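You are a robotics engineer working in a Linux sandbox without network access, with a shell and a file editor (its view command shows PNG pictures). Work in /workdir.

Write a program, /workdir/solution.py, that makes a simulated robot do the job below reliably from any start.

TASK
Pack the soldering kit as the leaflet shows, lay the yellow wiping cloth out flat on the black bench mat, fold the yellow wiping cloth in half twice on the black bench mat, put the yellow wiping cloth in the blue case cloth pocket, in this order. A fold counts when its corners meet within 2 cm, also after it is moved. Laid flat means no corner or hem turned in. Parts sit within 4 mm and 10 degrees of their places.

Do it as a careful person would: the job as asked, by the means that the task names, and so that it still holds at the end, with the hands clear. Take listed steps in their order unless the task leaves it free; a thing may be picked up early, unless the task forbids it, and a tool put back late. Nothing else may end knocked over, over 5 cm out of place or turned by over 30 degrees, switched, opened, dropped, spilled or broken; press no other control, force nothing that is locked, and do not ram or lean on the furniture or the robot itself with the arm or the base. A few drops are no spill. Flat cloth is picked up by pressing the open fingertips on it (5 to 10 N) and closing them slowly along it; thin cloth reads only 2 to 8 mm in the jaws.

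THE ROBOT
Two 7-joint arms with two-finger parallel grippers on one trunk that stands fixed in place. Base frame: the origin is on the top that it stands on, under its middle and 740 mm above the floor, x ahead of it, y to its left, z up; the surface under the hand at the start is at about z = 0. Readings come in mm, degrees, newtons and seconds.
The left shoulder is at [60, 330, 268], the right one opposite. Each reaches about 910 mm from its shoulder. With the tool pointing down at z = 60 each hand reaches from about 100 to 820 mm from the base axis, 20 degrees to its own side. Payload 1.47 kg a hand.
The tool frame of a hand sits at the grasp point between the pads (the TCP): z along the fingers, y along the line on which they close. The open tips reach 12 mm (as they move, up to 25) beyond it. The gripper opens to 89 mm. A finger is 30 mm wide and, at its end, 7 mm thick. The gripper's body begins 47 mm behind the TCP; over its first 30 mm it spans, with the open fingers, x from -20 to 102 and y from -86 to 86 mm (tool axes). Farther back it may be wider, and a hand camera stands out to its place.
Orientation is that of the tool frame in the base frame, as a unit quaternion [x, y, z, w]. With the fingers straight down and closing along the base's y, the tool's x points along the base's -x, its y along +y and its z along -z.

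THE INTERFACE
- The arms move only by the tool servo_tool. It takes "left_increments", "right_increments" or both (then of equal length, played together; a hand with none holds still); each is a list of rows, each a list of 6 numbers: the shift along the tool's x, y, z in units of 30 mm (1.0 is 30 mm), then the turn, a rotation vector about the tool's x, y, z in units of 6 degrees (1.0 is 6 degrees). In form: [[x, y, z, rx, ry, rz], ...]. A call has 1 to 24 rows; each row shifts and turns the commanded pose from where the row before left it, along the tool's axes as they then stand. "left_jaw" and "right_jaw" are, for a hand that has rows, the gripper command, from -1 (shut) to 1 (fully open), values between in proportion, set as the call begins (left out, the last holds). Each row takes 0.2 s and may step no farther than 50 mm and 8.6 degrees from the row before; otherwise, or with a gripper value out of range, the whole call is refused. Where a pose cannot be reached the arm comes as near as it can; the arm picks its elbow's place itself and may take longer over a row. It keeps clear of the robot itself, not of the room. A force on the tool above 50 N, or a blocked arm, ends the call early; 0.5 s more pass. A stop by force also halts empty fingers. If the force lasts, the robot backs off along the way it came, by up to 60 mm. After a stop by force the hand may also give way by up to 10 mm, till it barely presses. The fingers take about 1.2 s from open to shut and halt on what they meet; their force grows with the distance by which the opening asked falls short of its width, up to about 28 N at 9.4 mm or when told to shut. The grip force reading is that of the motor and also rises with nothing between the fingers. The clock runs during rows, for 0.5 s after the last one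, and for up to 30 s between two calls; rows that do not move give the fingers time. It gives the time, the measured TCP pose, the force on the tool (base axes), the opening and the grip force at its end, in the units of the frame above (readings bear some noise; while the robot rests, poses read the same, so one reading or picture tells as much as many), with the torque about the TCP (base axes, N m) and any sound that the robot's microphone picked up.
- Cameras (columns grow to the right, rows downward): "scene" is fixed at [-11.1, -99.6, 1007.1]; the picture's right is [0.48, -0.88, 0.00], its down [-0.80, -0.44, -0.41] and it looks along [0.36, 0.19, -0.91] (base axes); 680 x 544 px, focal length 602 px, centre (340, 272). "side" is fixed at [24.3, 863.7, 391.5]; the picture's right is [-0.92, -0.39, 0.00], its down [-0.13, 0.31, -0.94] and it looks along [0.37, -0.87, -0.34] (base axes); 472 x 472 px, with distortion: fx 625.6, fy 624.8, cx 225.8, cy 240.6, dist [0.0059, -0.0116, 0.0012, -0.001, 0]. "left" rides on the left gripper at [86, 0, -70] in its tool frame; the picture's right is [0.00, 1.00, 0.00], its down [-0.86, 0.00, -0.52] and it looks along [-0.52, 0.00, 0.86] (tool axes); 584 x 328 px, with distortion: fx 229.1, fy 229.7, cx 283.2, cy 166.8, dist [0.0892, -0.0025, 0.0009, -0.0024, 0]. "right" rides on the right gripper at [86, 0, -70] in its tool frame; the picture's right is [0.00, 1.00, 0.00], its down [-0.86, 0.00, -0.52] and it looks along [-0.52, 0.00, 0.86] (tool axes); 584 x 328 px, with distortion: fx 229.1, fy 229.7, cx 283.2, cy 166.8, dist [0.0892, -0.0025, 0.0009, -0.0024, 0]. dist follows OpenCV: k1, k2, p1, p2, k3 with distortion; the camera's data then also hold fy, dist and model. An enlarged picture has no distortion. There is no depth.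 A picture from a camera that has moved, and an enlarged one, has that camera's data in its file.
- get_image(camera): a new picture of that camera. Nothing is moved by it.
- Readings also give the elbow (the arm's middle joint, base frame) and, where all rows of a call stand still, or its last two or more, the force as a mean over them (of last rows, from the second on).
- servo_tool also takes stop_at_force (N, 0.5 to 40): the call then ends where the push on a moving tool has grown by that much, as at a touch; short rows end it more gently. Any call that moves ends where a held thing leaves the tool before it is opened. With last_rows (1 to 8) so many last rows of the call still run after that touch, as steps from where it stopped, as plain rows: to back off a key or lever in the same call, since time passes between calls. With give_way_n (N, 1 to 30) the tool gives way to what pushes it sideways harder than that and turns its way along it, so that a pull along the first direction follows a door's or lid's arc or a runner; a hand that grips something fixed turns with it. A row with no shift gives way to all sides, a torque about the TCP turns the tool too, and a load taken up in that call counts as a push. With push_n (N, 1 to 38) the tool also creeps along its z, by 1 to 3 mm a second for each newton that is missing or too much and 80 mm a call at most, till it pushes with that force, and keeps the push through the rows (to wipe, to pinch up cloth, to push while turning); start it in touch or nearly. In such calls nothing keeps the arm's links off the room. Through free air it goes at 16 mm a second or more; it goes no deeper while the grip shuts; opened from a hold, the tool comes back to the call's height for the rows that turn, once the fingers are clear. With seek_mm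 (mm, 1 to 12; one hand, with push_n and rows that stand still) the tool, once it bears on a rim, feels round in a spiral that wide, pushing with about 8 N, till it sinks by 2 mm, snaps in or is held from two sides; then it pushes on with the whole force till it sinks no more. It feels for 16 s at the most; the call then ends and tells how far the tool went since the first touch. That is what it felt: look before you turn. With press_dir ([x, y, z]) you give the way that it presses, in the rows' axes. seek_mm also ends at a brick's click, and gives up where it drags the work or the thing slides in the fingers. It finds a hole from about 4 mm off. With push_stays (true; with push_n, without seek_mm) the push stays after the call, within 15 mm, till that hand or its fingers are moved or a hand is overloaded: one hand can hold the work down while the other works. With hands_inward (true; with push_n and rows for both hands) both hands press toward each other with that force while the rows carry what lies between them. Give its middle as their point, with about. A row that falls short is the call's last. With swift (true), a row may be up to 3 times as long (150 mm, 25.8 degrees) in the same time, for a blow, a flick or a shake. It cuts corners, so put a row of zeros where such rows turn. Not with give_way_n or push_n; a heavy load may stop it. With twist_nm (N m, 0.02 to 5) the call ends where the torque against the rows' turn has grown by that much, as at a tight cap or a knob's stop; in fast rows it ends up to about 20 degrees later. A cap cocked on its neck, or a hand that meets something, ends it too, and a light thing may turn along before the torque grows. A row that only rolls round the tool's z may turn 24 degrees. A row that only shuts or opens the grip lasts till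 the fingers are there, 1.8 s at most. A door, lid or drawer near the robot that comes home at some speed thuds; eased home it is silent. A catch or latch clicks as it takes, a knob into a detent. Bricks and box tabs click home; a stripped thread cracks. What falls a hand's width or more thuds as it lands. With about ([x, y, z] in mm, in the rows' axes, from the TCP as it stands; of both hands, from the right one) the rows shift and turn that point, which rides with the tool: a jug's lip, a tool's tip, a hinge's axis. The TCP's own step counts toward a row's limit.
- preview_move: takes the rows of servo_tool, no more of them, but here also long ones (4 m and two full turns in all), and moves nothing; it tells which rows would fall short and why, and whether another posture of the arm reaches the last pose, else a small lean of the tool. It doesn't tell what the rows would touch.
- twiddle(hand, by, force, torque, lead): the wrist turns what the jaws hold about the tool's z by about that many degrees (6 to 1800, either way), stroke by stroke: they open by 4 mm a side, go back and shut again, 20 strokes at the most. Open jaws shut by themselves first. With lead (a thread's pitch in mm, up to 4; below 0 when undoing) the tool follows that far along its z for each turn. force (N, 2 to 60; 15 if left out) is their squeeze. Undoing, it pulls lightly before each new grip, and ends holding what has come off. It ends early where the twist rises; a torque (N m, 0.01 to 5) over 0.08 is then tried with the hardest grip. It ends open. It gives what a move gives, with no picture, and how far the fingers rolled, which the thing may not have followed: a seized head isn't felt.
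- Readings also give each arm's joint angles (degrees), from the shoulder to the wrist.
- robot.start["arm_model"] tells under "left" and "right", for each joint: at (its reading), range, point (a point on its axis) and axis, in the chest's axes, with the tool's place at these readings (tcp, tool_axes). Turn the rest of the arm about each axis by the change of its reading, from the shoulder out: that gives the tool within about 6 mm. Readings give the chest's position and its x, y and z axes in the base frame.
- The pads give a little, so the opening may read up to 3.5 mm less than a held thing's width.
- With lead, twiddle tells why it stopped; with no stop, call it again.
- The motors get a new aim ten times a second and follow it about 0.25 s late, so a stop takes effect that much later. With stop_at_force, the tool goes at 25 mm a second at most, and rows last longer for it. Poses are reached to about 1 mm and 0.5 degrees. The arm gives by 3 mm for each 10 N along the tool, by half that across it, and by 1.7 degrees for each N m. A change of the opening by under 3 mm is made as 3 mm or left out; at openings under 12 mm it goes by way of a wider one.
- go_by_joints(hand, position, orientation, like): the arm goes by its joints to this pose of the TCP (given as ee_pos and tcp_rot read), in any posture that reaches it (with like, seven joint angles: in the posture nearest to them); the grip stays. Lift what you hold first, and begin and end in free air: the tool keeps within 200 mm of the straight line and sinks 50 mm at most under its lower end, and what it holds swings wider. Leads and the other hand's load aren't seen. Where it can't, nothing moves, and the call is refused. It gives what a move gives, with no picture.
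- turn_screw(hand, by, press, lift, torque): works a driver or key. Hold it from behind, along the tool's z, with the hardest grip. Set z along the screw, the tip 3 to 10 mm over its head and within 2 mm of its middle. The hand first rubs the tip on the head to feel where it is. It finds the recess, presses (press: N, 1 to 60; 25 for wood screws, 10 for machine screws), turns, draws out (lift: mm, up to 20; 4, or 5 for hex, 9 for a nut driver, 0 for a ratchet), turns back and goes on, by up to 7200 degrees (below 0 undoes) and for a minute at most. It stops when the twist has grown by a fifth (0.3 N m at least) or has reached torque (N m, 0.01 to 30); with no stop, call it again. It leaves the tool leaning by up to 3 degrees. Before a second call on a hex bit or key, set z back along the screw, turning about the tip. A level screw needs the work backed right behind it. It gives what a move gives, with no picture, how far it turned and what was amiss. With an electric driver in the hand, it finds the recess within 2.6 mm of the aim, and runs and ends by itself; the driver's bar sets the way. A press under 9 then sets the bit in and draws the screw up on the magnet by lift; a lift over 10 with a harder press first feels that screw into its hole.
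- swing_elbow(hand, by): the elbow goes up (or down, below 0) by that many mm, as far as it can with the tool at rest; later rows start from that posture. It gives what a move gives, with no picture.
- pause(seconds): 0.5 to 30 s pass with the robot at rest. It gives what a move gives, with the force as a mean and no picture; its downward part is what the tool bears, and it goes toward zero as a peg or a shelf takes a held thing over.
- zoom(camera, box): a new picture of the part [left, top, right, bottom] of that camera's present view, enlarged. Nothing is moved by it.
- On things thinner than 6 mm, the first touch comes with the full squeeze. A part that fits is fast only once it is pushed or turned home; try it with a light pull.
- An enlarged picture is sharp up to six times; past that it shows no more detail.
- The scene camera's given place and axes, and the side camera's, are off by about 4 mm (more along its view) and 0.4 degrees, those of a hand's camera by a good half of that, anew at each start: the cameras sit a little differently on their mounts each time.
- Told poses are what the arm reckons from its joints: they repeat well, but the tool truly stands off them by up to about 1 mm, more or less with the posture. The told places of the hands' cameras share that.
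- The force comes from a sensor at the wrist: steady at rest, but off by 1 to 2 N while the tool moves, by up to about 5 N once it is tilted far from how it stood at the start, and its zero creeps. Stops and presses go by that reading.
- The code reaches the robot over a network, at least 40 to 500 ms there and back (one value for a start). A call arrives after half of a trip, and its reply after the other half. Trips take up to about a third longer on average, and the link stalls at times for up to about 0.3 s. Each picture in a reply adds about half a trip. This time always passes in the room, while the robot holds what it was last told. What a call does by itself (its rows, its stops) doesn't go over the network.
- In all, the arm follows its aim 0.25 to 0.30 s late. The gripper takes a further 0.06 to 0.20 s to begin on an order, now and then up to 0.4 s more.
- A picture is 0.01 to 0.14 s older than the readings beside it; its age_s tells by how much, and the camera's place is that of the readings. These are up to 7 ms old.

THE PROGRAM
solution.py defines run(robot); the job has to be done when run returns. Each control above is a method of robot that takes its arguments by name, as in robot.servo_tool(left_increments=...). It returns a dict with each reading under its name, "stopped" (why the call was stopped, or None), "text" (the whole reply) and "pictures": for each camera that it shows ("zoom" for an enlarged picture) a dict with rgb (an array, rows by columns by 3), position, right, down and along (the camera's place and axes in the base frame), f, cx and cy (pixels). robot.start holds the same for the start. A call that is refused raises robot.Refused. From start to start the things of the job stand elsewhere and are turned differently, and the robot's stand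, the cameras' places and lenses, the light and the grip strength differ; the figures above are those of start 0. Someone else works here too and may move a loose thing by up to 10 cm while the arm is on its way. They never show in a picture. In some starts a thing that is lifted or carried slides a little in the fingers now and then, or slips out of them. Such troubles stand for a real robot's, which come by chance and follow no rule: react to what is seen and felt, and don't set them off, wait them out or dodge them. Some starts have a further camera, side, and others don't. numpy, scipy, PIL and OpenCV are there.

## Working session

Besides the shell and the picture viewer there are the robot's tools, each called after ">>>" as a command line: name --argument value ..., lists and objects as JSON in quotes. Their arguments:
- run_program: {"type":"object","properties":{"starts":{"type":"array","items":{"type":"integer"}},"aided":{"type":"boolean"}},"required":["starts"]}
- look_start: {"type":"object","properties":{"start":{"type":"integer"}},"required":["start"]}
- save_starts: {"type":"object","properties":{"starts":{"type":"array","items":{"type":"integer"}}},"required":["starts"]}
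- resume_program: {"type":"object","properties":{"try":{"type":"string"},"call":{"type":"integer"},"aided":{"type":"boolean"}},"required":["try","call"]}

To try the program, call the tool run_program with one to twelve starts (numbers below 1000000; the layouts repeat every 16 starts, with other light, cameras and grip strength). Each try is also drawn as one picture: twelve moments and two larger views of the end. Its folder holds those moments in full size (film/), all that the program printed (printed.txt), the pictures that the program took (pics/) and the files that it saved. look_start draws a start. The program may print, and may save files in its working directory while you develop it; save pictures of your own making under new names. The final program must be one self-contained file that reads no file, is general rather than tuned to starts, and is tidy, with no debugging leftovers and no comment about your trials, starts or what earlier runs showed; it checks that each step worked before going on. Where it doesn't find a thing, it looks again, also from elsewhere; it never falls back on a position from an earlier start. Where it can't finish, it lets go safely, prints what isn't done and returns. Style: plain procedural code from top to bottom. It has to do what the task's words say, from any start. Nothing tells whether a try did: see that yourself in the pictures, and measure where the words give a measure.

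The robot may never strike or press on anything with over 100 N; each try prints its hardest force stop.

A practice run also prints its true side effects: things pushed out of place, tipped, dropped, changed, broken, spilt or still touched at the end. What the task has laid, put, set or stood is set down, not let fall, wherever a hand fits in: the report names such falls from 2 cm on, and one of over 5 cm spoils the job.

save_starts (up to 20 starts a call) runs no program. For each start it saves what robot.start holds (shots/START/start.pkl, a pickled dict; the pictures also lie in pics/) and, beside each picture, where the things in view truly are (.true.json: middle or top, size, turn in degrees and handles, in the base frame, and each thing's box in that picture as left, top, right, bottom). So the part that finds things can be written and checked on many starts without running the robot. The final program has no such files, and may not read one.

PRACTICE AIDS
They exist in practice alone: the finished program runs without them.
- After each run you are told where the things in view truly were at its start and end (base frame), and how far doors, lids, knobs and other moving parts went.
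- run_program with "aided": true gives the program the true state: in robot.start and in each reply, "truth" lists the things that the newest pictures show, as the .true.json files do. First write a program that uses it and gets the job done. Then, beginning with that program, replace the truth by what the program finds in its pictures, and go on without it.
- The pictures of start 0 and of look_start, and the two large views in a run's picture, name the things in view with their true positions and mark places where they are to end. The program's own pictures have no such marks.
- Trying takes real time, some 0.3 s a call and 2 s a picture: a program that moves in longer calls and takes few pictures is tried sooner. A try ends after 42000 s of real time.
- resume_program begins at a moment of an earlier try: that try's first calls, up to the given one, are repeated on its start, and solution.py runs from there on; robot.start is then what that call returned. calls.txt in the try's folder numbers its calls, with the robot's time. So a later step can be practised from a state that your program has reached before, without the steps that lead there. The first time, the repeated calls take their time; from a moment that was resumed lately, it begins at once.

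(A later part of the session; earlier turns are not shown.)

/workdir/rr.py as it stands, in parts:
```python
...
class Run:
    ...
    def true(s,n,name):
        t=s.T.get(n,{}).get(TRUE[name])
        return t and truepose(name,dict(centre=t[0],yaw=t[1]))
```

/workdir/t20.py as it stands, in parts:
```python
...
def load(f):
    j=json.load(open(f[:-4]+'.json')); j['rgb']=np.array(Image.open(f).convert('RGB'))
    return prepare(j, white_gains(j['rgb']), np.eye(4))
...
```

```bash
cd /workdir; cat src/f_pack.py src/y_run.py src/z_dev.py
```

```text
# ---------------------------------------------------------------- taking a part from one place to another

HOVER = 60
GRIP_MARGIN = 14
RELEASE_MARGIN = 7


def grips(name, lying, tips):
    """The ways to hold a part down to a height on it: the tool's pose in the part's frame, the width and a cost."""
    x, y, _ = PARTS[name]['size']
    if lying:
        choices = [(0, tilt, y, abs(tilt - 67) / 5) for tilt in (67, 75)]
    elif is_round(name):
        choices = [(0, tilt, x, abs(tilt) / 4) for tilt in (0, 12, 28)]
    else:
        choices = [(90, tilt, x, abs(tilt) / 10) for tilt in (0, 20, -20)] + [(0, tilt, y, 5) for tilt in (0, 25)]
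    return [(grip_at(name, yaw, tilt, width, tips - 2 * bool(tilt and not lying)), width, cost)
            for yaw, tilt, width, cost in choices]


def grip_at(name, yaw, tilt, width, tips):
    tip, sine, cosine = tip_reach(width), math.sin(math.radians(abs(tilt))), math.cos(math.radians(tilt))
    back = (tip - 9) * sine
    if tilt > 45:
        back = max(back, tip * sine + FINGER_HALF * cosine - (PARTS[name]['size'][0] / 2 - 2))
    height = tips + tip * cosine + FINGER_HALF * sine
    return pose_of((*(turn('z', yaw) @ [back * np.sign(tilt), 0, height]), yaw, tilt, 0))


def alike(name, pose):
    """The poses in which an upright part looks the same."""
    spins = [0] if is_lying(pose) else range(0, 360, 15 if is_round(name) else 180)
    return [pose @ frame(rotation=turn('z', spin)) for spin in spins]


def with_part(name, grip, width):
    """The hand's boxes and one around the part that it holds."""
    points = apply(np.linalg.inv(grip), hull_of(name))
    return np.concatenate([hand_boxes(width), [[points.min(0), points.max(0)]]])


def arm_cost(hand, goal):
    """How awkward a stance is for the arm."""
    yaw, radius = SIDE[hand] * goal[3], np.linalg.norm(wrist_way(hand, goal))
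    if not -25 < yaw < 250:
        return math.inf
    return max(0, 10 - yaw) / 15 + max(0, yaw - 110) / 60 + max(0, radius - 640) / 12 + max(0, 190 - radius) / 25


def roomy(poses, grip, width, points):
    """Those of a part's poses that leave room for the hand, each with a cost for how little."""
    boxes = hand_boxes(min(width, FULL_OPENING))
    rooms = [min(gap(frame((0, 0, lift)) @ pose @ grip, boxes, points) for lift in (8, 35)) for pose in poses]
    return [(pose, 12 * max(0, 1 - room / 12) ** 2) for pose, room in zip(poses, rooms) if room > 1.5]


def plan_transfer(job, name, targets, holds, rim):
    """Chooses a hand, a hold and routes that take a part to one of the targets, over a rim of some height."""
    part = levelled(name, job['parts'][name])
    points = obstacles(job, but=name)
    options = []
    for grip, width, grip_cost in holds:
        starts = roomy(alike(name, part), grip, width + GRIP_MARGIN, points)
        ends = roomy(targets, grip, width + RELEASE_MARGIN, points[points[:, 2] > rim])
        for hand, (start, start_cost), (target, end_cost) in itertools.product(HANDS, starts, ends):
            pick, place = stance_of(start @ grip, hand), stance_of(target @ grip, hand)
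            cost = (grip_cost + start_cost + end_cost + arm_cost(hand, pick) + arm_cost(hand, place)
                    + abs(pick[3] - place[3]) / 150 + (stance(job, hand)[2] > 350)
                    + 3 * sum(np.abs(pick - failed).max() < 20 for failed in job['failed picks']))
            if place[4] > 45:
                cost += 4 * (1 + pose_of(place)[1, 2] * SIDE[hand])
            options.append(dict(cost=cost, hand=hand, grip=grip, width=width, pick=pick, place=place, target=target,
                                rise=rim - apply(target, hull_of(name))[:, 2].min() + 14))
    options = sorted((plan for plan in options if plan['cost'] < math.inf), key=lambda plan: plan['cost'])
    for hand in dict.fromkeys(plan['hand'] for plan in options):
        park(job, [other(hand)])
        plan = first_workable(job, name, [plan for plan in options if plan['hand'] == hand])
        if plan:
            log(name, hand, round(plan['cost'], 1), plan['pick'], plan['place'], [round(way[2]) for way in plan['carry']])
            return plan
    log('NO WAY', name, len(options))
    return None


def first_workable(job, name, options):
    """The first of one hand's options that its arm can carry out, with its routes."""
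    approaches, beyond = {}, set()
    vias = apply(job['case'], [(x, -CASE_HALF[1] - 45, 0) for x in (-140, 60)])[:, :2]
    for plan in options:
        hand, pick, place = plan['hand'], plan['pick'], plan['place']
        start, end = [tuple(np.round(each)) for each in (pick, place)]
        if end in beyond or len(beyond) + len(approaches) > 12:
            continue
        if start not in approaches:
            boxes = hand_boxes(min(plan['width'] + GRIP_MARGIN, FULL_OPENING))
            ways = routes(hand, stance(job, hand), pick + HOVER * UP, boxes, obstacles(job))
            approaches[start] = first_in_reach(job, hand, ways, after=[pick])
        if approaches[start]:
            boxes = with_part(name, plan['grip'], plan['width'])
            ways = routes(hand, pick, place + plan['rise'] * UP, boxes, obstacles(job, but=name), vias)
            carry = first_in_reach(job, hand, ways, [*approaches[start], pick], [place])
            if carry:
                return {**plan, 'approach': approaches[start], 'carry': carry}
            beyond.add(end)
    return None


def close_view(job, hand, name, pose):
    size = np.array(PARTS[name]['size'])
    return take(job, hand, block_around(pose, size[:2] / 2 + 14, size[2]))


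def holds(job, plan):
    return -8 < opening(job, plan['hand']) - plan['width'] < 3


def pick_up(job, name, plan):
    """Goes to the part, looks at it once more and grips it. Returns whether it is held."""
    hand, width = plan['hand'], plan['width']
    spread = min(width + GRIP_MARGIN, FULL_OPENING)
    set_jaws(job, [hand], spread)
    if not go_along(job, hand, plan['approach']):
        return False
    view = take(job, hand)
    if not track(job, view, name):
        survey_parts(job, loose(job))
        return False
    for each in loose(job):
        if each != name:
            track(job, view, each, least=.65)
    part = min(alike(name, levelled(name, job['parts'][name])),
               key=lambda pose: np.abs(pose @ plan['grip'] - pose_of(plan['pick']))[:3, :3].sum())
    pick = stance_of(part @ plan['grip'], hand)
    room = gap(pose_of(pick + 8 * UP), hand_boxes(spread), obstacles(job, but=name))
    if np.abs(pick - plan['pick']).max() > 15 or room < .5 or not go_along(job, hand, [pick + (HOVER - 5) * UP]):
        return False
    stopped = move(job, {hand: pick}, stop_at_force=6)
    there, sure = refit(close_view(job, hand, name, part), name, part, 5)
    log('  before grip', bool(stopped), sure, (there - part)[:3, 3])
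    if not stopped and sure > .2 and np.linalg.norm((there - part)[:3, 3]) < 4:
        set_jaws(job, [hand], width - 11)
        if holds(job, plan):
            part[:2, 3] = (tool(job, hand) @ np.linalg.inv(plan['grip']))[:2, 3]
            fitted, sure = refit(close_view(job, hand, name, part), name, part, 2.5)
            log('  gripped', sure, np.linalg.inv(part)[:3] @ fitted[:, 3], opening(job, hand))
            plan['rest'] = fitted if sure > .3 else part
            plan['grip'] = np.linalg.inv(plan['rest']) @ tool(job, hand)
            return True
        set_jaws(job, [hand], spread)
    move(job, {hand: pick + HOVER * UP})
    return False


def fetch(job, name, plan):
    """Picks a part up and carries it over its target. Returns whether it is held there."""
    hand = plan['hand']
    if not pick_up(job, name, plan):
        log('  not picked', job['reading']['stopped'], opening(job, hand))
        job['failed picks'].append(plan['pick'])
        return False
    lifted = stance(job, hand)
    lifted[2] = plan['carry'][0][2]
    if go_along(job, hand, [lifted, *plan['carry'][1:]], 150) and holds(job, plan):
        return True
    give_up(job, name, plan)
    return False


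def give_up(job, name, plan):
    """Sets a part back where it was taken from, or else looks where it fell."""
    hand = plan['hand']
    log('LOST', name, opening(job, hand), stance(job, hand))
    job['failed picks'].append(plan['pick'])
    if holds(job, plan):
        above = stance_of(plan['rest'] @ plan['grip'], hand) + 25 * UP
        boxes = with_part(name, plan['grip'], plan['width'])
        way = first_in_reach(job, hand, routes(hand, stance(job, hand), above, boxes, obstacles(job, but=name)))
        if way and go_along(job, hand, way, 150):
            return set_down(job, name, plan, plan['rest'])
    if holds(job, plan):
        raise Unfinished(f'the {name} could not be set down again')
    job['dropped'].add(name)
    survey_parts(job, loose(job))


def creep(job, hand, goal, force):
    """Goes slowly to a stance, till the hand meets something."""
    here = stance(job, hand)
    count = math.ceil(np.linalg.norm((goal - here)[:3]) / 2 + .01)
    return follow(job, {hand: np.linspace(here, goal, count + 1)[1:]}, stop_at_force=force)


def set_down(job, name, plan, pose):
    hand = plan['hand']
    creep(job, hand, stance_of(pose @ plan['grip'], hand) - 6 * UP, 4)
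    let_part_go(job, name, plan, pose)


def let_part_go(job, name, plan, pose):
    """Opens the fingers a little and draws them off a part that rests in this pose."""
    hand = plan['hand']
    set_jaws(job, [hand], plan['width'] + RELEASE_MARGIN)
    job['parts'][name] = pose
    here = stance(job, hand)
    if here[4] > 45:
        away = np.r_[-45 * tool(job, hand)[:3, 2], 0, 0, 0]
    else:
        away = (apply(pose, hull_of(name))[:, 2].max() + 15 - here[2] + tip_reach(plan['width'])) * UP
    move(job, {hand: here + away}, 100)


def free_spot(job, name):
    """The place on the mat that is farthest from other things."""
    spots = apply(job['mat'], lattice(range(-60, 61, 15), range(-90, 121, 15), [0]))
    points = obstacles(job, but=name)
    rooms = np.linalg.norm(spots[:, None, :2] - points[:, :2], axis=2).min(1)
    return np.r_[spots[rooms.argmax(), :2], MAT_TOP]


def shift(job, name):
    """Moves a part to a free place on the mat and, if it has tipped over, stands it up. Returns whether there is a way."""
    x, _, z = PARTS[name]['size']
    lying = is_lying(job['parts'][name])
    if is_brush(name):
        choices, headings = [(grip_at(name, 0, 90, x, 30), x, 0)], (120, 150, 180)
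    else:
        choices, headings = grips(name, lying, max(z / 2 - 20, 1) if lying else PARTS[name]['tips']), range(0, 360, 15)
    posture, spot = postures(name, False)[0], frame(free_spot(job, name))
    targets = [levelled(name, spot @ resting(name, turn('z', each) @ posture)) for each in headings]
    plan = plan_transfer(job, name, targets, choices, MAT_TOP)
    if plan and fetch(job, name, plan):
        set_down(job, name, plan, plan['target'])
    return plan is not None


# ---------------------------------------------------------------- packing the kit

# For each try at a recess: which of the grips that the picture allows to go by, and the offsets to feel at.
PROBES = ((0, [(0, 0), (1.6, 0), (-1.6, 0)]), (1, [(0, 0), (0, 1.5), (0, -1.5)]), (0, [(0, 0), (3.2, 0), (-3.2, 0)]))


def measure_in_hand(job, name, plan):
    """The tool's pose in the held part's frame if the part has stayed put, and if it has slid; the likelier first."""
    hand, grip = plan['hand'], plan['grip']
    expected = tool(job, hand) @ np.linalg.inv(grip)
    view = close_view(job, hand, name, expected)
    across = unit(grip[:3, 1] * [1, 1, 0])
    pads = frame(apply(grip, (0, 0, 8)), np.column_stack([np.cross(across, [0, 0, 1]), across, [0, 0, 1]]))
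    sideways, highest = (np.arange(-6, 6.1), 7) if is_brush(name) else ([-.5, 0, .5], 2)
    slides = lattice(sideways, [-.6, 0, .6], np.arange(-11, highest + .1), [0], np.arange(-8, 8.1), [0])
    poses = expected @ pads @ nudge(slides) @ np.linalg.inv(pads)
    matches, sizes = outline_match(view, name, expected, poses), np.abs(slides) @ [1.5, 0, .5, 0, 1, 0]
    merits = matches - .03 * np.sqrt(sizes + 1)
    stayed, slid = np.where(sizes < 1.6, merits, -1).argmax(), merits.argmax()
    log('  in hand', matches[stayed], slides[stayed][[0, 2, 4]], matches[slid], slides[slid][[0, 2, 4]])
    order = [slid, stayed] if matches[slid] > matches[stayed] + .075 else [stayed, slid]
    return np.linalg.inv(poses[order]) @ tool(job, hand)


def lower_in(job, hand, goal, depth, offsets):
    """Feels for the recess at these offsets from a stance that lies depth below its rim, and goes in."""
    for offset in offsets:
        aim = goal + np.r_[turn('z', goal[3])[:2, :2] @ offset, 0, 0, 0, 0]
        if move(job, {hand: aim + (depth + 5) * UP}, 60) or not arrived(job, {hand: aim + (depth + 5) * UP}):
            return False
        if not creep(job, hand, aim + max(depth - 6, 0) * UP, 3):
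            stopped = move(job, {hand: aim}, stop_at_force=7)
            log('  lowered', offset, bool(stopped), stance(job, hand) - aim)
            if stance(job, hand)[2] < aim[2] + depth / 4:
                return True
        log('  rim', offset, stance(job, hand) - aim - depth * UP, job['reading'][hand + '_force'], job['reading'][hand + '_ft_torque'])
        move(job, {hand: np.r_[stance(job, hand)[:2], aim[2] + depth + 5, aim[3:]]}, 60)
    return False


def put_in(job, name, plan):
    """Lines the held part up with its recess, lowers it and lets go. Returns whether it went in."""
    hand = plan['hand']
    target = np.linalg.inv(plan['case']) @ plan['target']
    for choice, offsets in PROBES:
        grip = measure_in_hand(job, name, plan)[choice]
        job['parts'][name] = tool(job, hand) @ np.linalg.inv(grip)
        case = track_case(job, take(job, hand), hand)
        if case is None:
            break
        goal = stance_of(case @ target @ grip, hand)
        tips = apply(pose_of(goal), box_corners(hand_boxes(plan['width'] + RELEASE_MARGIN)[[0, 3]]))[..., 2].min()
        short = max(0, foam_top(name) + case[2, 3] + 3 - tips)
        above = np.r_[goal[:2], stance(job, hand)[2], goal[3:]]
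        went_in = lower_in(job, hand, goal + short * UP, foam_top(name) - CASE_FLOOR - short, offsets)
        if not holds(job, plan):
            break
        if went_in:
            let_part_go(job, name, plan, seat(name, job['case']))
            return True
        move(job, {hand: above})
    return False


def sits(job, view, name):
    """Whether a view shows the part in its recess."""
    target = seat(name, job['case'])
    pose, _, support = snap([view], part_edges(name), target, (2, 2, 2, 2, 2, 0), 3.5)
    log('  seated', support, np.linalg.inv(target)[:3] @ pose @ [0, 0, 20, 1], likeness(view, name, pose[None])[0])
    return support > .2 and np.linalg.norm(apply(pose, (0, 0, 20)) - apply(target, (0, 0, 20))) < 8


def is_packed(job, name, hand):
    """Looks at a part that was let go in its recess, if need be a second time from above."""
    if sits(job, take(job, hand), name):
        return True
    park(job)
    return sits(job, take(job, 'scene', block_around(job['parts'][name], (60, 60), 120)), name)


def nearest_loose(job, name):
    own = apply(job['parts'][name], surface(name))
    others = [each for each in loose(job) if each != name and each in job['parts']]
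    return min(others, default=name, key=lambda each: np.linalg.norm(
        own[:, None] - apply(job['parts'][each], surface(each)), axis=2).min())


def pack_part(job, name):
    job['failed picks'] = []
    for _ in range(9):
        if name not in job['parts'] and survey_parts(job, [name]):
            continue
        lying, plan = is_lying(job['parts'][name]), None
        if lying == is_brush(name):
            targets = alike(name, seat(name, job['case']))
            plan = plan_transfer(job, name, targets, grips(name, lying, PARTS[name]['tips']), foam_top(name))
        if plan is None:
            if not shift(job, name) and not shift(job, nearest_loose(job, name)):
                survey_parts(job, loose(job))
            continue
        plan['case'] = job['case']
        if not fetch(job, name, plan):
            continue
        if not put_in(job, name, plan):
            give_up(job, name, plan)
            survey_parts(job, [name])
        elif is_packed(job, name, plan['hand']):
            job['packed'].append(name)
            return
        else:
            job['dropped'].add(name)
            del job['parts'][name]
    raise Unfinished(f'the {name} is not packed')


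def pack_kit(job):
    survey_case(job)
    log('case', job['case'][:3, 3], heading(job['case']), [m[:3, 3] for m in job['mounts'].values()])
    log('missing', survey_parts(job, list(PARTS)))
    for name in PARTS:
        pack_part(job, name)


# ---------------------------------------------------------------- the job

def begin(robot):
    """What the program knows, as it stands at the start."""
    job = dict(robot=robot, reading=robot.start, gains={}, mounts={}, cameras={}, parts={}, packed=[], dropped=set(),
               cloth=np.empty((0, 3)), case=None, mat=None)
    for camera in ('scene', *HANDS):
        picture = robot.start['pictures'][camera]
        job['gains'][camera], job['mounts'][camera] = white_gains(picture['rgb']), np.eye(4)
        whole = job['cameras'][camera] = prepare(picture, job['gains'][camera], np.eye(4))
        if camera in HANDS:
            whole['pose'] = np.linalg.inv(tool(job, camera)) @ whole['pose']
    return job


def let_go(job):
    """Lowers whatever a hand still holds till it rests, and opens that hand."""
    for hand in HANDS:
        if opening(job, hand) > 1.2 and job['reading'][hand + '_grasp_force'] > 8:
            here = stance(job, hand)
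            move(job, {hand: here + (25 - here[2]) * UP}, stop_at_force=4)
            set_jaws(job, [hand], opening(job, hand) + GRIP_MARGIN)
            lift_off(job, [hand])


def run(robot):
    job = begin(robot)
    try:
        pack_kit(job)
        park(job)
        pickle.dump({k: v for k, v in job.items() if k != 'robot'}, open('job.pkl', 'wb')); log('PACKED')
        fold_and_stow(job)
        log('DONE')
    except (Unfinished, robot.Refused) as problem:
        print('Not done:', problem); log('NOT DONE', problem)
        let_go(job)
    park(job)


import pickle, traceback, time, os
np.set_printoptions(precision=1, suppress=True, linewidth=200)
_T0 = time.time()
_STATE = {}
def log(*a):
    with open('log.txt', 'a') as f:
        print('[%4d %5.1f #%d]' % (time.time() - _T0, _STATE.get('time', 0), _STATE.get('n', 0)), *[round(x, 2) if isinstance(x, float) else x for x in a], file=f)
def start_number():
    return int(os.getcwd().split('start')[-1].split('_')[0].split('/')[0])
class Spy:
    def __init__(self, robot):
        self.robot, self.start, self.Refused = robot, robot.start, robot.Refused
    def __getattr__(self, name):
        def call(**k):
            t = time.time()
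            _STATE['n'] = _STATE.get('n', 0) + 1
            r = getattr(self.robot, name)(**k)
            _STATE['last'] = r
            _STATE['time'] = r.get('time', _STATE.get('time', 0))
            with open('spy.txt', 'a') as f:
                print('#%d %s real %.1f sim %.1f' % (_STATE['n'], name, time.time() - t, _STATE['time']), {a: (len(b) if 'incr' in a else b) for a, b in k.items()},
                      r['text'].replace('\n', ' | ') if name not in ('get_image', 'zoom') else '', file=f)
            if r.get('truth'):
                with open('truth.txt', 'a') as f:
                    print(_STATE['n'], repr([(t['name'], t.get('centre', t.get('top')), t.get('yaw'), t.get('tilt'), t.get('own_corners')) for t in r['truth']]), file=f)
            return r
        return call
_run = run
V = dict(roll=3, short=47, arc=90, wipe=30, wipez=16, W2=50, W3=44, phi=0)
def run(robot):
    k = start_number() // 16
    V.update(VARIANTS[k % len(VARIANTS)]); log('V', V)
    try: _run(Spy(robot))
    except Exception: log(traceback.format_exc())
VARIANTS = [{}]
def truth_cloth(job, camera=None):
    r = job['robot'].get_image(camera=camera) if camera else _STATE.get('last', {})
    for t in r.get('truth') or []:
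        if t['name'] == 'yellow wiping cloth':
            c = np.array(t['own_corners']) - [*job['mat'][:2, 3], 0]
            return 'T %s %s' % (c.round().astype(int).tolist(), t.get('lies_open'))
    return ''
```

```bash
cd /workdir; cat src/e_look.py; sed -n '/^def hang_and_double/,/^def fold(/p' bak/src_035/g_cloth.py; cat cl4.sh res.sh build.sh st.sh
```

```text
# ---------------------------------------------------------------- looking

def take(job, camera, around=None):
    """A new view from a camera, enlarged around some points if they are given."""
    if around is None:
        picture = job['robot'].get_image(camera=camera)['pictures'][camera]
    else:
        whole = job['cameras'][camera]
        mounted = tool(job, camera) @ whole['pose'] if camera in HANDS else whole['pose']
        pixels, size = project(whole, around, mounted), np.array(whole['rgb'].shape[1::-1])
        half = np.minimum(max(*(np.ptp(pixels, axis=0) / size), 1 / 6), 1) * size / 2
        middle = np.clip((pixels.min(0) + pixels.max(0)) / 2, half, size - half)
        box = [int(value) for value in np.r_[middle - half, middle + half]]
        picture = job['robot'].zoom(camera=camera, box=box)['pictures']['zoom']
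    return prepare(picture, job['gains'][camera], job['mounts'][camera])


def hiding(job, hand=None):
    """The solids that may hide some of the case: the parts and a looking hand's fingers."""
    solids = [apply(pose, hull_of(name)) for name, pose in job['parts'].items()]
    if hand in HANDS:
        solids += list(apply(tool(job, hand), box_corners(hand_boxes(opening(job, hand))[:6])))
    return solids


def view_stance(hand, place, yaw, height):
    """A stance from which the hand's camera looks down on a place."""
    back = turn('z', yaw) @ [.4 * (height + 70) - 86, 0, 0]
    return np.r_[place[:2] - back[:2], height, yaw, 0, 0]


def survey_case(job):
    """Finds the case and the mat, and with the case sets the cameras' errors right."""
    park(job)
    case = mat = None, 0
    for hand, y in ((None, 0), ('left', 300), ('left', 0), ('right', -300)):
        if hand:
            move(job, {hand: np.array([270, y, 380, 0, 0, 0.0])})
        view = take(job, hand or 'scene')
        park(job)
        case = surer(case, find_case(view))
        mat = surer(mat, find_mat(view, case[0])) if case[1] else mat
        if min(case[1], mat[1]) > .35:
            break
    if min(case[1], mat[1]) < .25:
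        raise Unfinished('the case or the mat was not found')
    job['case'], job['mat'] = case[0], mat[0]

    foam = job['case'] @ frame((-80, 0, 0))
    views = []
    for yaw in (180, 90, 0):
        travel(job, 'left', view_stance('left', np.maximum(foam[:3, 3], [285, -np.inf, 0]), yaw, 175))
        views.append(take(job, 'left', block_around(foam, (105, 115), HIGH_FOAM)))
    guess = find_case(views[-1])[0]
    job['case'], mount, support = snap(views, case_edges(), guess, (20, 20, 0, 0, 0, 5), 10, (2, 2, 2, .2, .2, .2))
    if support < .6:
        raise Unfinished('the case could not be measured')
    job['mounts']['left'] = mount
    park(job)
    calibrate(job, 'scene', (4, 4, 6, .4, .4, .4))
    travel(job, 'right', (*apply(job['case'], (-50, -150, 170)), -90, 45, 0))
    calibrate(job, 'right', (2, 2, 2, .2, .2, .2))


def calibrate(job, camera, freedom):
    view = take(job, camera, block_around(job['case'] @ frame((-70, 0, 0)), (115, 115), HIGH_FOAM))
    for reach in (20, 30, 12, 45):
        _, mount, support = snap([view], case_edges(hiding(job, camera)), job['case'], (0,) * 6, reach, freedom)
        log('calibrate', camera, support, mount[:3, 3])
        if support > .6:
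            job['mounts'][camera] = job['mounts'][camera] @ mount
            return


def loose(job):
    return [name for name in PARTS if name not in job['packed']]


def resting_places(job, name):
    """Where a loose part may be: on or near the mat, after a fall also on the case, but not in another part."""
    places = lattice(*[np.arange(c, c + s, 3.0) for c, s in zip(BENCH_CORNER, BENCH_SIZE)], [MAT_TOP])
    x, y, _ = apply(np.linalg.inv(job['mat']), places).T
    possible = (x > -MAT_HALF[0] - 120) & (x < MAT_HALF[0] + 30) & (np.abs(y) < MAT_HALF[1] + 120)
    local = apply(np.linalg.inv(job['case']), places)
    on_case = (np.abs(local[:, :2]) < CASE_HALF).all(1)
    places[on_case, 2] = case_height(local[on_case]) - 2
    places = places[np.where(on_case, name in job['dropped'], possible)]
    for each, pose in job['parts'].items():
        if each != name:
            for point in apply(pose, lattice([0], [0], np.linspace(10, PARTS[each]['size'][2] - 10, 8))):
                places = places[np.linalg.norm(places[:, :2] - point[:2], axis=1) > 15]
    return places


def track(job, view, name, least=.45):
    """Updates a part's pose from a view. Returns whether the view shows the part."""
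    known = job['parts'].get(name)
    shown = known is not None and in_view(view, project(view, known[:3, 3]))
    found = refit(view, name, known, 5) if shown else (None, 0)
    if found[1] < .6 or name in job['dropped']:
        places = resting_places(job, name)
        found = surer(found, find_part(view, name, places))
        if name in job['dropped'] or is_round(name) and found[1] < .3:
            found = surer(found, find_part(view, name, places, tipped=True))
    if .2 < found[1] < .6:
        pose, sure = refit(view, name, found[0], 5, uneven=True)
        found = surer(found, (pose, sure - .1))
    if found[1] > least:
        job['parts'][name] = head_first(view, name, found[0])
    return found[1] > least


def track_case(job, view, camera):
    """The case's pose as a view shows it, or None. A case that has shifted is noted, with what it holds."""
    edges = case_edges(hiding(job, camera))
    case, _, support = snap([view], edges, job['case'], (4, 4, 1.5, .2, .2, 1), 5)
    if support < .45 and camera == 'scene':
        case, support = find_case(view, hiding(job))
    log('  case', support, case[:3, 3] - job['case'][:3, 3])
    if support < .45:
        return None
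    if np.linalg.norm((case - job['case'])[:2, 3]) > 3.5:
        job['case'] = frame((*case[:2, 3], 0), turn('z', heading(case)))
        job['parts'].update({name: seat(name, job['case']) for name in job['packed']})
    return case


def lookouts(job):
    """Views of the mat and of the case from the hands' cameras, taken one by one as they are asked for."""
    for hand, base, place, yaw in (('left', 'mat', (-70, 30), 90), ('right', 'mat', (-70, -60), -90),
                                   ('left', 'mat', (0, 0), 0), ('left', 'case', (0, 0), 90)):
        park(job, [other(hand)])
        travel(job, hand, view_stance(hand, apply(job[base], (*place, 0)), yaw, 230))
        yield take(job, hand)


def survey_parts(job, names):
    """Finds the named parts, from the scene camera or else from the hands' cameras. Returns the missing ones."""
    park(job)
    track_case(job, take(job, 'scene', block_around(job['case'], np.add(CASE_HALF, 100), 60)), 'scene')
    view = take(job, 'scene', block_around(job['mat'] @ frame((-20, 0, 0)), np.add(MAT_HALF, 30), 60))
    job['mat'] = surer((job['mat'], .3), find_mat(view, job['case']))[0]
    cloth = bench_map(view, mask(view, 'yellow'), BENCH_CORNER, tuple(BENCH_SIZE // 8), 8, 10) > .5
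    cells = np.argwhere(cv2.morphologyEx(cloth.astype(np.uint8), cv2.MORPH_OPEN, np.ones((9, 9))))
    job['cloth'] = np.c_[cells * 8 + BENCH_CORNER, np.full(len(cells), 12)]
    missing = [name for name in names if not track(job, view, name)]
    for view in lookouts(job) if missing else ():
        missing = [name for name in missing if not track(job, view, name)]
        if not missing:
            break
    return missing
def hang_and_double(job, rim, width):
    """Lifts the cloth by its midline till both halves hang, and lays it down from its hems on."""
    corners, places = corners_of(rim), {}
    for hand, corner in (('left', NEAR_LEFT), ('right', NEAR_RIGHT)):
        x = corners[corner, 0] + CLOTH_DEPTH / 2
        places[hand] = np.array([x, SIDE[hand] * ((SIDE[hand] * rim[np.abs(rim[:, 0] - x) < 12, 1]).max() - 19)])
    across = places['left'] - places['right']
    at = functools.partial(pair_at, job, np.linalg.norm(across) / 2 - 1)
    hang, x, aside = (CLOTH_DEPTH - width) / 2, 122, V['shift']
    if (pinch_face(job, places, {hand: yaw_along(across, 0) + INWARD[hand] for hand in HANDS}, width)
            and sweep(job, [(8, at((places['left'][0] + places['right'][0]) / 2, 0, hang + 25)),
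                            (6, at(x, -aside / 2, hang + 25)), (2, at(x, -aside / 2, hang + 20))])
            and sweep(job, [(2, at(x - 13, -aside / 2, hang - 3)), (8, at(x - hang + 18, aside / 2, 35)),
                            (4, at(x - hang - 22, aside / 2, 12))])):
        release(job, at(x - hang - 37, aside / 2, 11, width + 3), width + 3)
    else:
        let_cloth_go(job, HANDS)


def lies_behind(job, hand, place):
    """Whether the hand's camera still shows cloth at a place."""
    view = take(job, hand)
    patch = off_mat(job, place + lattice(range(-9, 10, 3), range(-4, 5, 2)), MAT_TOP + LAYER)
    share = sample(mask(view, 'yellow'), project(view, patch)).mean()
    log('  behind', float(share), truth_cloth(job))
    return share > .5


def hang_and_loop(job, rim, width):
    """Lifts the doubled cloth by its right end, trails it out to the left and brings that end back onto the other."""
    place, inward = middle_of(rim, NEAR_RIGHT, FAR_RIGHT)
    hang, x, y = CLOTH_WIDTH - width + 8 + V['hang'], 68, -165

    def at(place_y, height, opened=0, place_x=x):
        return {'right': tips_at(job, 'right', (place_x, place_y), height, 0, opened)}
    end, end_x = y + V['land'], x + V['landx']
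    if (pinch_hems(job, {'right': (place, inward)}, {'right': 0}, 2, width)
            and not lies_behind(job, 'right', place + 14 * inward)
            and sweep(job, [(5, at(y + 70, 120, 0, place[0])), (6, at(y + 10, hang - 40)), (6, at(y, hang + 22)), (2, at(y, hang + 18))])
            and not log('  hanging', truth_cloth(job, 'right'))
            and sweep(job, [(3, at(y + 25, hang - 2)), (3, at(y + 65, hang - 30)), (10, at(y + 240, 100)), (5, at(y + 305, 65))])
            and sweep(job, [(4, at(y + 250, 110)), (5, at(end + 120, 125))])
            and not log('  back', truth_cloth(job, 'right'))
            and sweep(job, [(6, at(end + 30, 60, 0, end_x)), (4, at(end, 28, 0, end_x))])
            and not log('  held', truth_cloth(job, 'right'))):
        release(job, at(end - 8, 28, 62, end_x), 62)
    else:
        let_cloth_go(job, ['right'])


def fold(job, rim, act, widths, size):
#!/bin/bash
# cl4.sh RUN starts... : compact cloth log from the first label on (default: PACKED)
r=$1; shift
for s in "$@"; do echo "== $s"; sed -n "/${FROM:-PACKED}/,\$p" runs/${r}_start$s/log.txt | sed -E 's/^\[ *[0-9]+ +[0-9.]+ (#[0-9]+)\]/\1/; s/np.float64\(([-0-9]+)\.[0-9]*\)/\1/; s/, /,/g; s/\],\[/ /g; s/\[\[|\]\]/|/g' | grep -v -e rewinding -e PACKED | cut -c1-${W:-170}; done
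#!/bin/sh
# res.sh RUN 'python body using job' : build a resume experiment with the job state of RUN
cd /workdir; python3 - "$1" "$2" > /tmp/state.py <<'P'
import pickle,sys,base64,textwrap
j=pickle.load(open('runs/%s/job.pkl'%sys.argv[1],'rb'))
for c in j['cameras'].values(): c['rgb']=c['rgb'].shape; c['masks']={}
print('import base64\n_JOB=%r'%base64.b64encode(pickle.dumps(j)))
print('''def A(*a): return np.array(a, float)
def run(robot):
    job = pickle.loads(base64.b64decode(_JOB))
    for c in job['cameras'].values(): c['rgb'] = np.zeros(c['rgb'], np.float32)
    job['robot'] = Spy(robot)
    job['reading'] = job['robot'].pause(seconds=.5)
    try:
%s
    except Exception: log(traceback.format_exc())'''%textwrap.indent(sys.argv[2],' '*8))
P
./build.sh /tmp/state.py
#!/bin/sh
# build.sh [extra file]: development build (with logging); the final one leaves out z_dev
cd /workdir; cat src/[a-z]_*.py $1 > solution.py; python3 -c "import solution"
#!/bin/bash
# st.sh RUN : unplanned stops
for f in runs/$1_start*/spy.txt; do python3 - $f <<'E'
import sys,re
for l in open(sys.argv[1]):
    if 'stopped' in l and 'stop_at_force' not in l and 'left the tool' not in l:
        h='left' if 'left hand' in l else 'right'
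        print(sys.argv[1][5:-8], l.split()[0], re.search(r'\{.*?\}',l).group(0), re.findall(r'stopped[^(]*\([^(;]*',l), re.findall(h+r'_(?:ee_pos|opening): ([^|]*)',l))
E
done | cut -c1-300
```

```bash
cd /workdir; cp -r src bak/src_038; python3 - <<'E'
from ed import *
f='g_cloth.py'
import inspect,ed
print(inspect.getsource(ed))
E
python3 - <<'E'
import json,glob
for t in json.load(open(glob.glob('/workdir/shots/0/pics/*scene.true.json')[0])):
    if isinstance(t,dict) and not any(k in t['name'] for k in ('brush','tin','reel','spool','bottle','can','box','block')): print({k:v for k,v in t.items() if k!='box'})
E
grep -n -A14 'olive box' runs/038_start88/log.txt | head -40 | cut -c1-220
```

```text
def sub(f,a,b,n=1):
    f='/workdir/src/'+f; s=open(f).read(); assert a in s,(f,a); open(f,'w').write(s.replace(a,b) if n==0 else s.replace(a,b,n))
def between(f,a,b,new):
    f='/workdir/src/'+f; s=open(f).read(); i=s.index(a); j=s.index(b,i) if b else len(s); open(f,'w').write(s[:i]+new+s[j:])

64:[1140 332.1 #202] olive box left 5.5 [155.4 173.1  42.2  42.3  20.    0. ] [195.  380.7  44.2  89.9  20.    0. ] [120, 120, 120, 72]
65-[1172 345.0 #211]   before grip False 0.97 [0.2 0.1 0. ]
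66-[1185 349.6 #214]   not picked None 45.9
67-[1212 356.8 #219]    cannot right [[194, 370, 72, -90, 20, 0], [194, 370, 44, -90, 20, 0]] right hand would fall short: row 7, 8, 9 (row 7: the arm would meet the robot's body; short by 110.0 mm and 25.0 degrees; no c
68-[1217 356.8 #221]    cannot right [[194, 375, 70, -90, 0, 0], [194, 375, 42, -90, 0, 0]] right hand would fall short: row 7, 8, 9 (row 7: the arm would meet the robot's body; short by 128.0 mm and 29.0 degrees; no cle
69-[1219 356.8 #222]    cannot right [[151, 169, 97, -48, 0, 0], [151, 169, 37, -48, 0, 0]] right hand would fall short: row 4, 5 (row 4: the arm would meet the other arm; short by 125.0 mm and 0.0 degrees; another postu
70-[1222 356.8 #223]    cannot right [[151, 169, 97, -48, 0, 0], [151, 169, 37, -48, 0, 0]] right hand would fall short: row 4, 5 (row 4: the arm would meet the other arm; short by 123.0 mm and 0.0 degrees; another postu
71-[1225 356.8 #224]    cannot right [[151, 169, 97, -48, 0, 0], [151, 169, 37, -48, 0, 0]] right hand would fall short: row 4, 5 (row 4: the arm would meet the other arm; short by 125.0 mm and 0.0 degrees; another postu
72-[1231 356.8 #226]    cannot right [[189, 375, 69, -180, 25, 0], [189, 375, 41, -180, 25, 0]] right hand would fall short: row 7, 8, 9 (row 7: the arm would meet the robot's body; short by 108.0 mm and 68.0 degrees; no
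73-[1239 356.8 #228]    cannot right [[194, 375, 67, 0, 0, 0], [194, 375, 39, 0, 0, 0]] right hand would fall short: row 10, 11, 12, 13, 14 (row 10: the arm would meet the robot's body; short by 26.0 mm and 27.0 degrees;
74-[1242 356.8 #229]    cannot right [[194, 375, 67, -180, 0, 0], [194, 375, 39, -180, 0, 0]] right hand would fall short: row 9, 10, 11 (row 9: the arm would meet the other arm; short by 108.0 mm and 25.0 degrees; anoth
75:[1245 356.8 #230] olive box right 19.1 [ 151.4  169.9   37.6 -228.5    0.     0. ] [ 195.   375.4   39.6 -180.1    0.     0. ] [92, 92, 92, 68]
76-[1305 378.4 #238]   before grip False 0.85 [-0.3  0.1  0. ]
77-[1315 380.4 #240]   gripped 0.6 [ 0.2 -0.1  0. ] 55.8
78-[1351 387.9 #245]   in hand 0.42015994 [0. 0. 0.] 0.6547307 [ 0.5  2.  -8. ]
79-[1354 387.9 #246]   case 0.72 [ 0.   0.1 -0.4]
80-[1365 390.7 #249]   in hand 0.705804 [ 0.5 -1.   0. ] 0.76141614 [ 0.5 -2.  -4. ]
81-[1368 390.7 #250]   case 0.78 [ 0.1  0.3 -0.4]
82-[1381 393.6 #253]   in hand 0.7041123 [ 0.5 -1.   0. ] 0.762379 [ 0.5 -2.  -4. ]
83-[1384 393.6 #254]   case 0.72 [ 0.1  0.  -0.3]
84:[1392 396.7 #256] LOST olive box 55.8 [ 195.5  375.4   67.5 -180.7   -0.1   -0.2]
85-[1395 396.7 #257]    cannot right [[153, 168, 91, -227, 0, 0], [153, 168, 62, -227, 0, 0]] right hand would fall short: row 2, 3 (row 2: the arm would meet the other arm; short by 167.0 mm and 37.0 degrees; another po
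86-[1476 423.7 #269]   rewinding right [-87.9, 91.3, 151.9, 102.8, -69.5, 149.8, -123.9]
87-[1489 428.7 #271]   case 0.87 [-0.   0.3 -0.4]
88-[1496 428.7 #274]    cannot right [[194, 370, 72, -90, 20, 0], [194, 370, 44, -90, 20, 0]] right hand would fall short: row 7, 8, 9 (row 7: the arm would meet the robot's body; short by 124.0 mm and 28.0 degrees; no c
89-[1501 428.7 #276]    cannot right [[194, 375, 70, -90, 0, 0], [194, 375, 42, -90, 0, 0]] right hand would fall short: row 7, 8, 9 (row 7: the arm would meet the robot's body; short by 145.0 mm and 33.0 degrees; no cle
90-[1504 428.7 #277]    cannot right [[150, 168, 97, -47, 0, 0], [150, 168, 37, -47, 0, 0]] right hand would fall short: row 4, 5 (row 4: the arm would meet the other arm; short by 116.0 mm and 0.0 degrees; another postu
91-[1505 428.7 #278]    cannot right [[150, 168, 97, -47, 0, 0], [150, 168, 37, -47, 0, 0]] right hand would fall short: row 4, 5 (row 4: the arm would meet the other arm; short by 116.0 mm and 0.0 degrees; another postu
92-[1508 428.7 #279]    cannot right [[150, 168, 97, -47, 0, 0], [150, 168, 37, -47, 0, 0]] right hand would fall short: row 4, 5 (row 4: the arm would meet the other arm; short by 116.0 mm and 0.0 degrees; another postu
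93-[1513 428.7 #281]    cannot right [[189, 375, 69, -180, 25, 0], [189, 375, 41, -180, 25, 0]] right hand would fall short: row 6, 7, 8, 9 (row 6: the arm would meet the robot's body; short by 6.0 mm and 4.0 degrees; no
94-[1517 428.7 #282]    cannot right [[200, 375, 69, 0, 24, 0], [200, 375, 41, 0, 24, 0]] right hand would fall short: row 6, 7, 8 (row 6: the arm would meet the other arm; short by 84.0 mm and 19.0 degrees; no clear pos
95-[1521 428.7 #284]    cannot right [[195, 380, 72, -90, -20, 0], [195, 380, 44, -90, -20, 0]] right hand would fall short: row 7, 8, 9 (row 7: the arm would meet the robot's body; short by 158.0 mm and 36.0 degrees; no
96-[1529 428.7 #286]    cannot right [[194, 375, 67, 0, 0, 0], [194, 375, 39, 0, 0, 0]] right hand would fall short: row 10, 11, 12, 13, 14 (row 10: the arm would meet the robot's body; short by 36.0 mm and 38.0 degrees;
97-[1532 428.7 #287]    cannot right [[194, 375, 67, -180, 0, 0], [194, 375, 39, -180, 0, 0]] right hand would fall short: row 9, 10, 11 (row 9: the arm would meet the other arm; short by 88.0 mm and 20.0 degrees; anothe
98:[1536 428.7 #288] olive box right 22.1 [ 150.8  168.9   37.6 -227.6    0.     0. ] [ 195.   375.4   39.6 -180.1    0.     0. ] [92, 92, 92, 68]
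99-[1588 452.1 #296]   before grip False 0.85 [-0.1  0.4  0. ]
100-[1594 454.1 #298]   gripped 0.56 [ 0.3 -0.3  0. ] 56.1
101-[1629 462.3 #303]   in hand 0.6917429 [0.5 0.  0. ] 0.7439332 [ 0.5 -1.  -2. ]
102-[1632 462.3 #304]   case 0.8 [ 0.2 -0.  -0.3]
103-[1643 466.0 #307]   in hand 0.63586444 [0.5 1.  0. ] 0.7630289 [ 0.5 -1.  -5. ]
```

```bash
cd /workdir; grep -E '^#(20[7-9]|21[0-6]) ' runs/038_start88/spy.txt | sed -E 's/right_[a-z_ ]*: [^|]*\|//g; s/chest[^|]*\|?//g' | cut -c1-700; grep -n -A8 'olive box' runs/037_start24/log.txt | head -30 | cut -c1-200
```

```text
#207 servo_tool real 3.3 sim 342.5 {'left_increments': 1} time: 342.5 | left_ee_pos: [155.4, 172.2, 101.5] | left_tcp_rot: [-0.358, 0.917, -0.063, -0.164] | left_force: [-0.2, -0.1, 0.3] | left_ft_torque: [0.03, -0.03, 0.01] | left_opening: 45.9 | left_grasp_force: 0.0 | left_joint angles: [42.8, -56.1, -8.6, 181.1, 14.9, 59.0, -107.4] | left_elbow: [-92.1, 481.2, 475.2] |         left joints allow a turn about the tool's z of: [70.0, -170.0] |  
#208 get_image real 1.5 sim 342.5 {'camera': 'left'} 
#209 servo_tool real 2.8 sim 344.0 {'left_increments': 1} time: 344.0 | left_ee_pos: [155.1, 174.0, 97.4] | left_tcp_rot: [-0.347, 0.922, -0.062, -0.163] | left_force: [0.0, 0.1, 0.4] | left_ft_torque: [0.02, -0.01, 0.01] | left_opening: 45.9 | left_grasp_force: 0.0 | left_joint angles: [37.3, -54.8, -0.8, 181.0, 22.0, 59.9, -114.1] | left_elbow: [-105.9, 456.9, 480.1] |         left joints allow a turn about the tool's z of: [60.0, -130.0] |  
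#210 servo_tool real 3.2 sim 345.0 {'left_increments': 2, 'stop_at_force': 6} time: 345.0 | left_ee_pos: [155.3, 173.5, 92.5] | left_tcp_rot: [-0.347, 0.921, -0.062, -0.163] | left_force: [-0.1, 0.2, 0.3] | left_ft_torque: [-0.01, -0.02, 0.03] | left_opening: 45.9 | left_grasp_force: 0.0 | left_joint angles: [31.7, -53.4, 7.5, 180.9, 29.8, 60.5, -119.6] | left_elbow: [-117.1, 430.9, 485.0] | left hand out of reach, approached as far as the arm can: row 1 (row 1: the arm would meet the robot's body; short by 22.0 mm and 0.0 degrees) |         left joints allow a turn about the tool's z of: [60.0, 0.0] |  
#211 zoom real 1.5 sim 345.0 {'camera': 'left', 'box': [178, 133, 385, 249]} 
#212 servo_tool real 5.0 sim 347.1 {'left_increments': 1, 'left_jaw': -0.5280898876404494} time: 347.1 | left_ee_pos: [155.5, 173.5, 92.2] | left_tcp_rot: [-0.347, 0.922, -0.062, -0.163] | left_force: [0.1, 0.3, 0.5] | left_mean force: [0.02, 0.31, 0.28] | left_ft_torque: [-0.02, 0.0, 0.02] | left_opening: 20.7 | left_grasp_force: 0.0 | left_joint angles: [31.7, -53.2, 7.4, 180.9, 29.7, 60.3, -119.6] | left_elbow: [-117.1, 430.9, 485.0] |          left joints allow a turn about the tool's z of: [60.0, 0.0] |  
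#213 servo_tool real 5.0 sim 348.6 {'left_increments': 1, 'left_jaw': 0.03370786516853941} time: 348.6 | left_ee_pos: [155.5, 173.5, 92.1] | left_tcp_rot: [-0.347, 0.921, -0.062, -0.163] | left_force: [0.1, 0.2, 0.3] | left_mean force: [0.06, 0.3, 0.3] | left_ft_torque: [-0.01, 0.0, 0.01] | left_opening: 45.9 | left_grasp_force: 0.1 | left_joint angles: [31.7, -53.2, 7.4, 180.9, 29.7, 60.3, -119.6] | left_elbow: [-117.1, 430.9, 485.0] |          left joints allow a turn about the tool's z of: [60.0, 0.0] |  
#214 servo_tool real 3.4 sim 349.6 {'left_increments': 1} time: 349.6 | left_ee_pos: [155.2, 173.9, 101.9] | left_tcp_rot: [-0.351, 0.92, -0.062, -0.163] | left_force: [0.1, 0.2, 0.1] | left_ft_torque: [-0.02, 0.01, 0.0] | left_opening: 45.9 | left_grasp_force: 0.0 | left_joint angles: [31.1, -55.9, 7.2, 180.2, 28.7, 63.6, -118.2] | left_elbow: [-126.0, 433.9, 475.9] |         left joints allow a turn about the tool's z of: [70.0, -100.0] |  
#215 servo_tool real 6.8 sim 351.6 {'left_increments': 6} time: 351.6 | left_ee_pos: [154.0, 173.7, 260.1] | left_tcp_rot: [-0.35, 0.92, -0.062, -0.163] | left_force: [0.0, 0.2, 0.2] | left_ft_torque: [0.0, 0.0, 0.02] | left_opening: 45.9 | left_grasp_force: 0.0 | left_joint angles: [28.2, -62.8, 2.5, 157.1, 21.2, 92.4, -109.4] | left_elbow: [-150.1, 440.0, 448.0] |         left joints allow a turn about the tool's z of: [160.0, -150.0] |  
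#216 servo_tool real 6.5 sim 353.6 {'left_increments': 6} time: 353.6 | left_ee_pos: [300.9, 173.6, 260.1] | left_tcp_rot: [-0.356, 0.934, 0.001, 0.003] | left_force: [-0.1, 0.0, 0.3] | left_ft_torque: [0.01, -0.01, 0.01] | left_opening: 45.9 | left_grasp_force: 0.0 | left_joint angles: [21.6, -38.7, 9.3, 144.7, 5.7, 73.6, -111.1] | left_elbow: [-76.0, 375.0, 529.0] |         left joints allow a turn about the tool's z of: [150.0, -290.0] |  
79:[1053 351.5 #239] olive box left 5.4 [154.9 172.2  42.2  42.   20.    0. ] [195.2 380.   44.2  89.8  20.    0. ] [120, 120, 120, 72]
80-[1080 361.6 #248]   before grip False 0.97 [-0.1 -0.2  0. ]
81-[1089 365.2 #251]   not picked None 45.9
82-[1109 371.9 #256]    cannot right [[195, 369, 72, -90, 19, 0], [195, 369, 44, -90, 19, 0]] right hand would fall short: row 7, 8, 9 (row 7: the arm would meet the robot's body; short by 108.0 mm an
83-[1111 371.9 #258]    cannot right [[195, 374, 70, -90, 0, 0], [195, 374, 42, -90, 0, 0]] right hand would fall short: row 7, 8, 9 (row 7: the arm would meet the robot's body; short by 124.0 mm and 
84-[1112 371.9 #259]    cannot right [[152, 168, 97, -48, 0, 0], [152, 168, 37, -48, 0, 0]] right hand would fall short: row 4, 5 (row 4: the arm would meet the other arm; short by 114.0 mm and 0.0 de
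85-[1113 371.9 #260]    cannot right [[152, 168, 97, -48, 0, 0], [152, 168, 37, -48, 0, 0]] right hand would fall short: row 4, 5 (row 4: the arm would meet the other arm; short by 114.0 mm and 0.0 de
86-[1115 371.9 #261]    cannot right [[152, 168, 97, -48, 0, 0], [152, 168, 37, -48, 0, 0]] right hand would fall short: row 4, 5 (row 4: the arm would meet the other arm; short by 114.0 mm and 0.0 de
87-[1118 371.9 #263]    cannot right [[189, 374, 69, -180, 24, 0], [189, 374, 41, -180, 24, 0]] right hand would fall short: row 7, 8, 9 (row 7: the arm would meet the robot's body; short by 107.0 mm 
--
90:[1127 371.9 #267] olive box right 19.0 [ 152.2  168.5   37.6 -228.6    0.     0. ] [ 195.2  374.7   39.6 -180.2    0.     0. ] [92, 92, 92, 68]
91-[1165 389.9 #275]   before grip False 0.85 [-0.4  0.4  0. ]
92-[1168 391.2 #277]   gripped 0.64 [ 1.1 -2.   0. ] 55.6
93-[1193 398.4 #282]   in hand 0.76258254 [ 0.5 -1.   0. ] 0.76258254 [ 0.5 -1.   0. ]
94-[1194 398.4 #283]   case 0.8 [0.9 1.8 1. ]
95-[1208 403.4 #286]   lowered (0, 0) False [-1.8 -0.4 18.  -0.5 -0.5 -0.2]
96-[1208 403.4 #286]   rim (0, 0) [-1.8 -0.4  4.4 -0.5 -0.5 -0.2] [0.1, 0.0, -1.1] [0.01, 0.01, 0.01]
97-[1222 407.6 #290]   lowered (1.6, 0) False [-0.2 -0.4 18.  -0.5 -0.5 -0.2]
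98-[1222 407.6 #290]   rim (1.6, 0) [-0.2 -0.4  4.4 -0.5 -0.5 -0.2] [0.2, -0.1, -0.9] [0.03, 0.02, 0.01]
--
105:[1257 417.6 #304] LOST olive box 55.6 [ 197.6  373.9   68.7 -179.7    0.5    0.2]
106-[1321 440.7 #315]   rewinding right [-89.3, 90.3, 151.1, 102.9, -68.9, 148.7, -124.8]
107-[1335 445.4 #317]   case 0.81 [-0.1 -0.2 -0.5]
108-[1343 445.4 #320]    cannot right [[195, 369, 72, -90, 19, 0], [195, 369, 44, -90, 19, 0]] right hand would fall short: row 7, 8, 9 (row 7: the arm would meet the robot's body; short by 122.0 mm a
109-[1348 445.4 #322]    cannot right [[195, 374, 70, -90, 0, 0], [195, 374, 42, -90, 0, 0]] right hand would fall short: row 7, 8, 9 (row 7: the arm would meet the robot's body; short by 145.0 mm and
110-[1350 445.4 #323]    cannot right [[152, 170, 97, -47, 0, 0], [152, 170, 37, -47, 0, 0]] right hand would fall short: row 4, 5 (row 4: the arm would meet the other arm; short by 117.0 mm and 0.0 d
111-[1352 445.4 #324]    cannot right [[152, 170, 97, -47, 0, 0], [152, 170, 37, -47, 0, 0]] right hand would fall short: row 4, 5 (row 4: the arm would meet the other arm; short by 117.0 mm and 0.0 d
112-[1355 445.4 #325]    cannot right [[152, 170, 97, -47, 0, 0], [152, 170, 37, -47, 0, 0]] right hand would fall short: row 4, 5 (row 4: the arm would meet the other arm; short by 117.0 mm and 0.0 d
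113-[1359 445.4 #327]    cannot right [[189, 374, 69, -180, 24, 0], [189, 374, 41, -180, 24, 0]] right hand would fall short: row 6, 7, 8, 9 (row 6: the arm would meet the robot's body; short by 5.0 m
--
```

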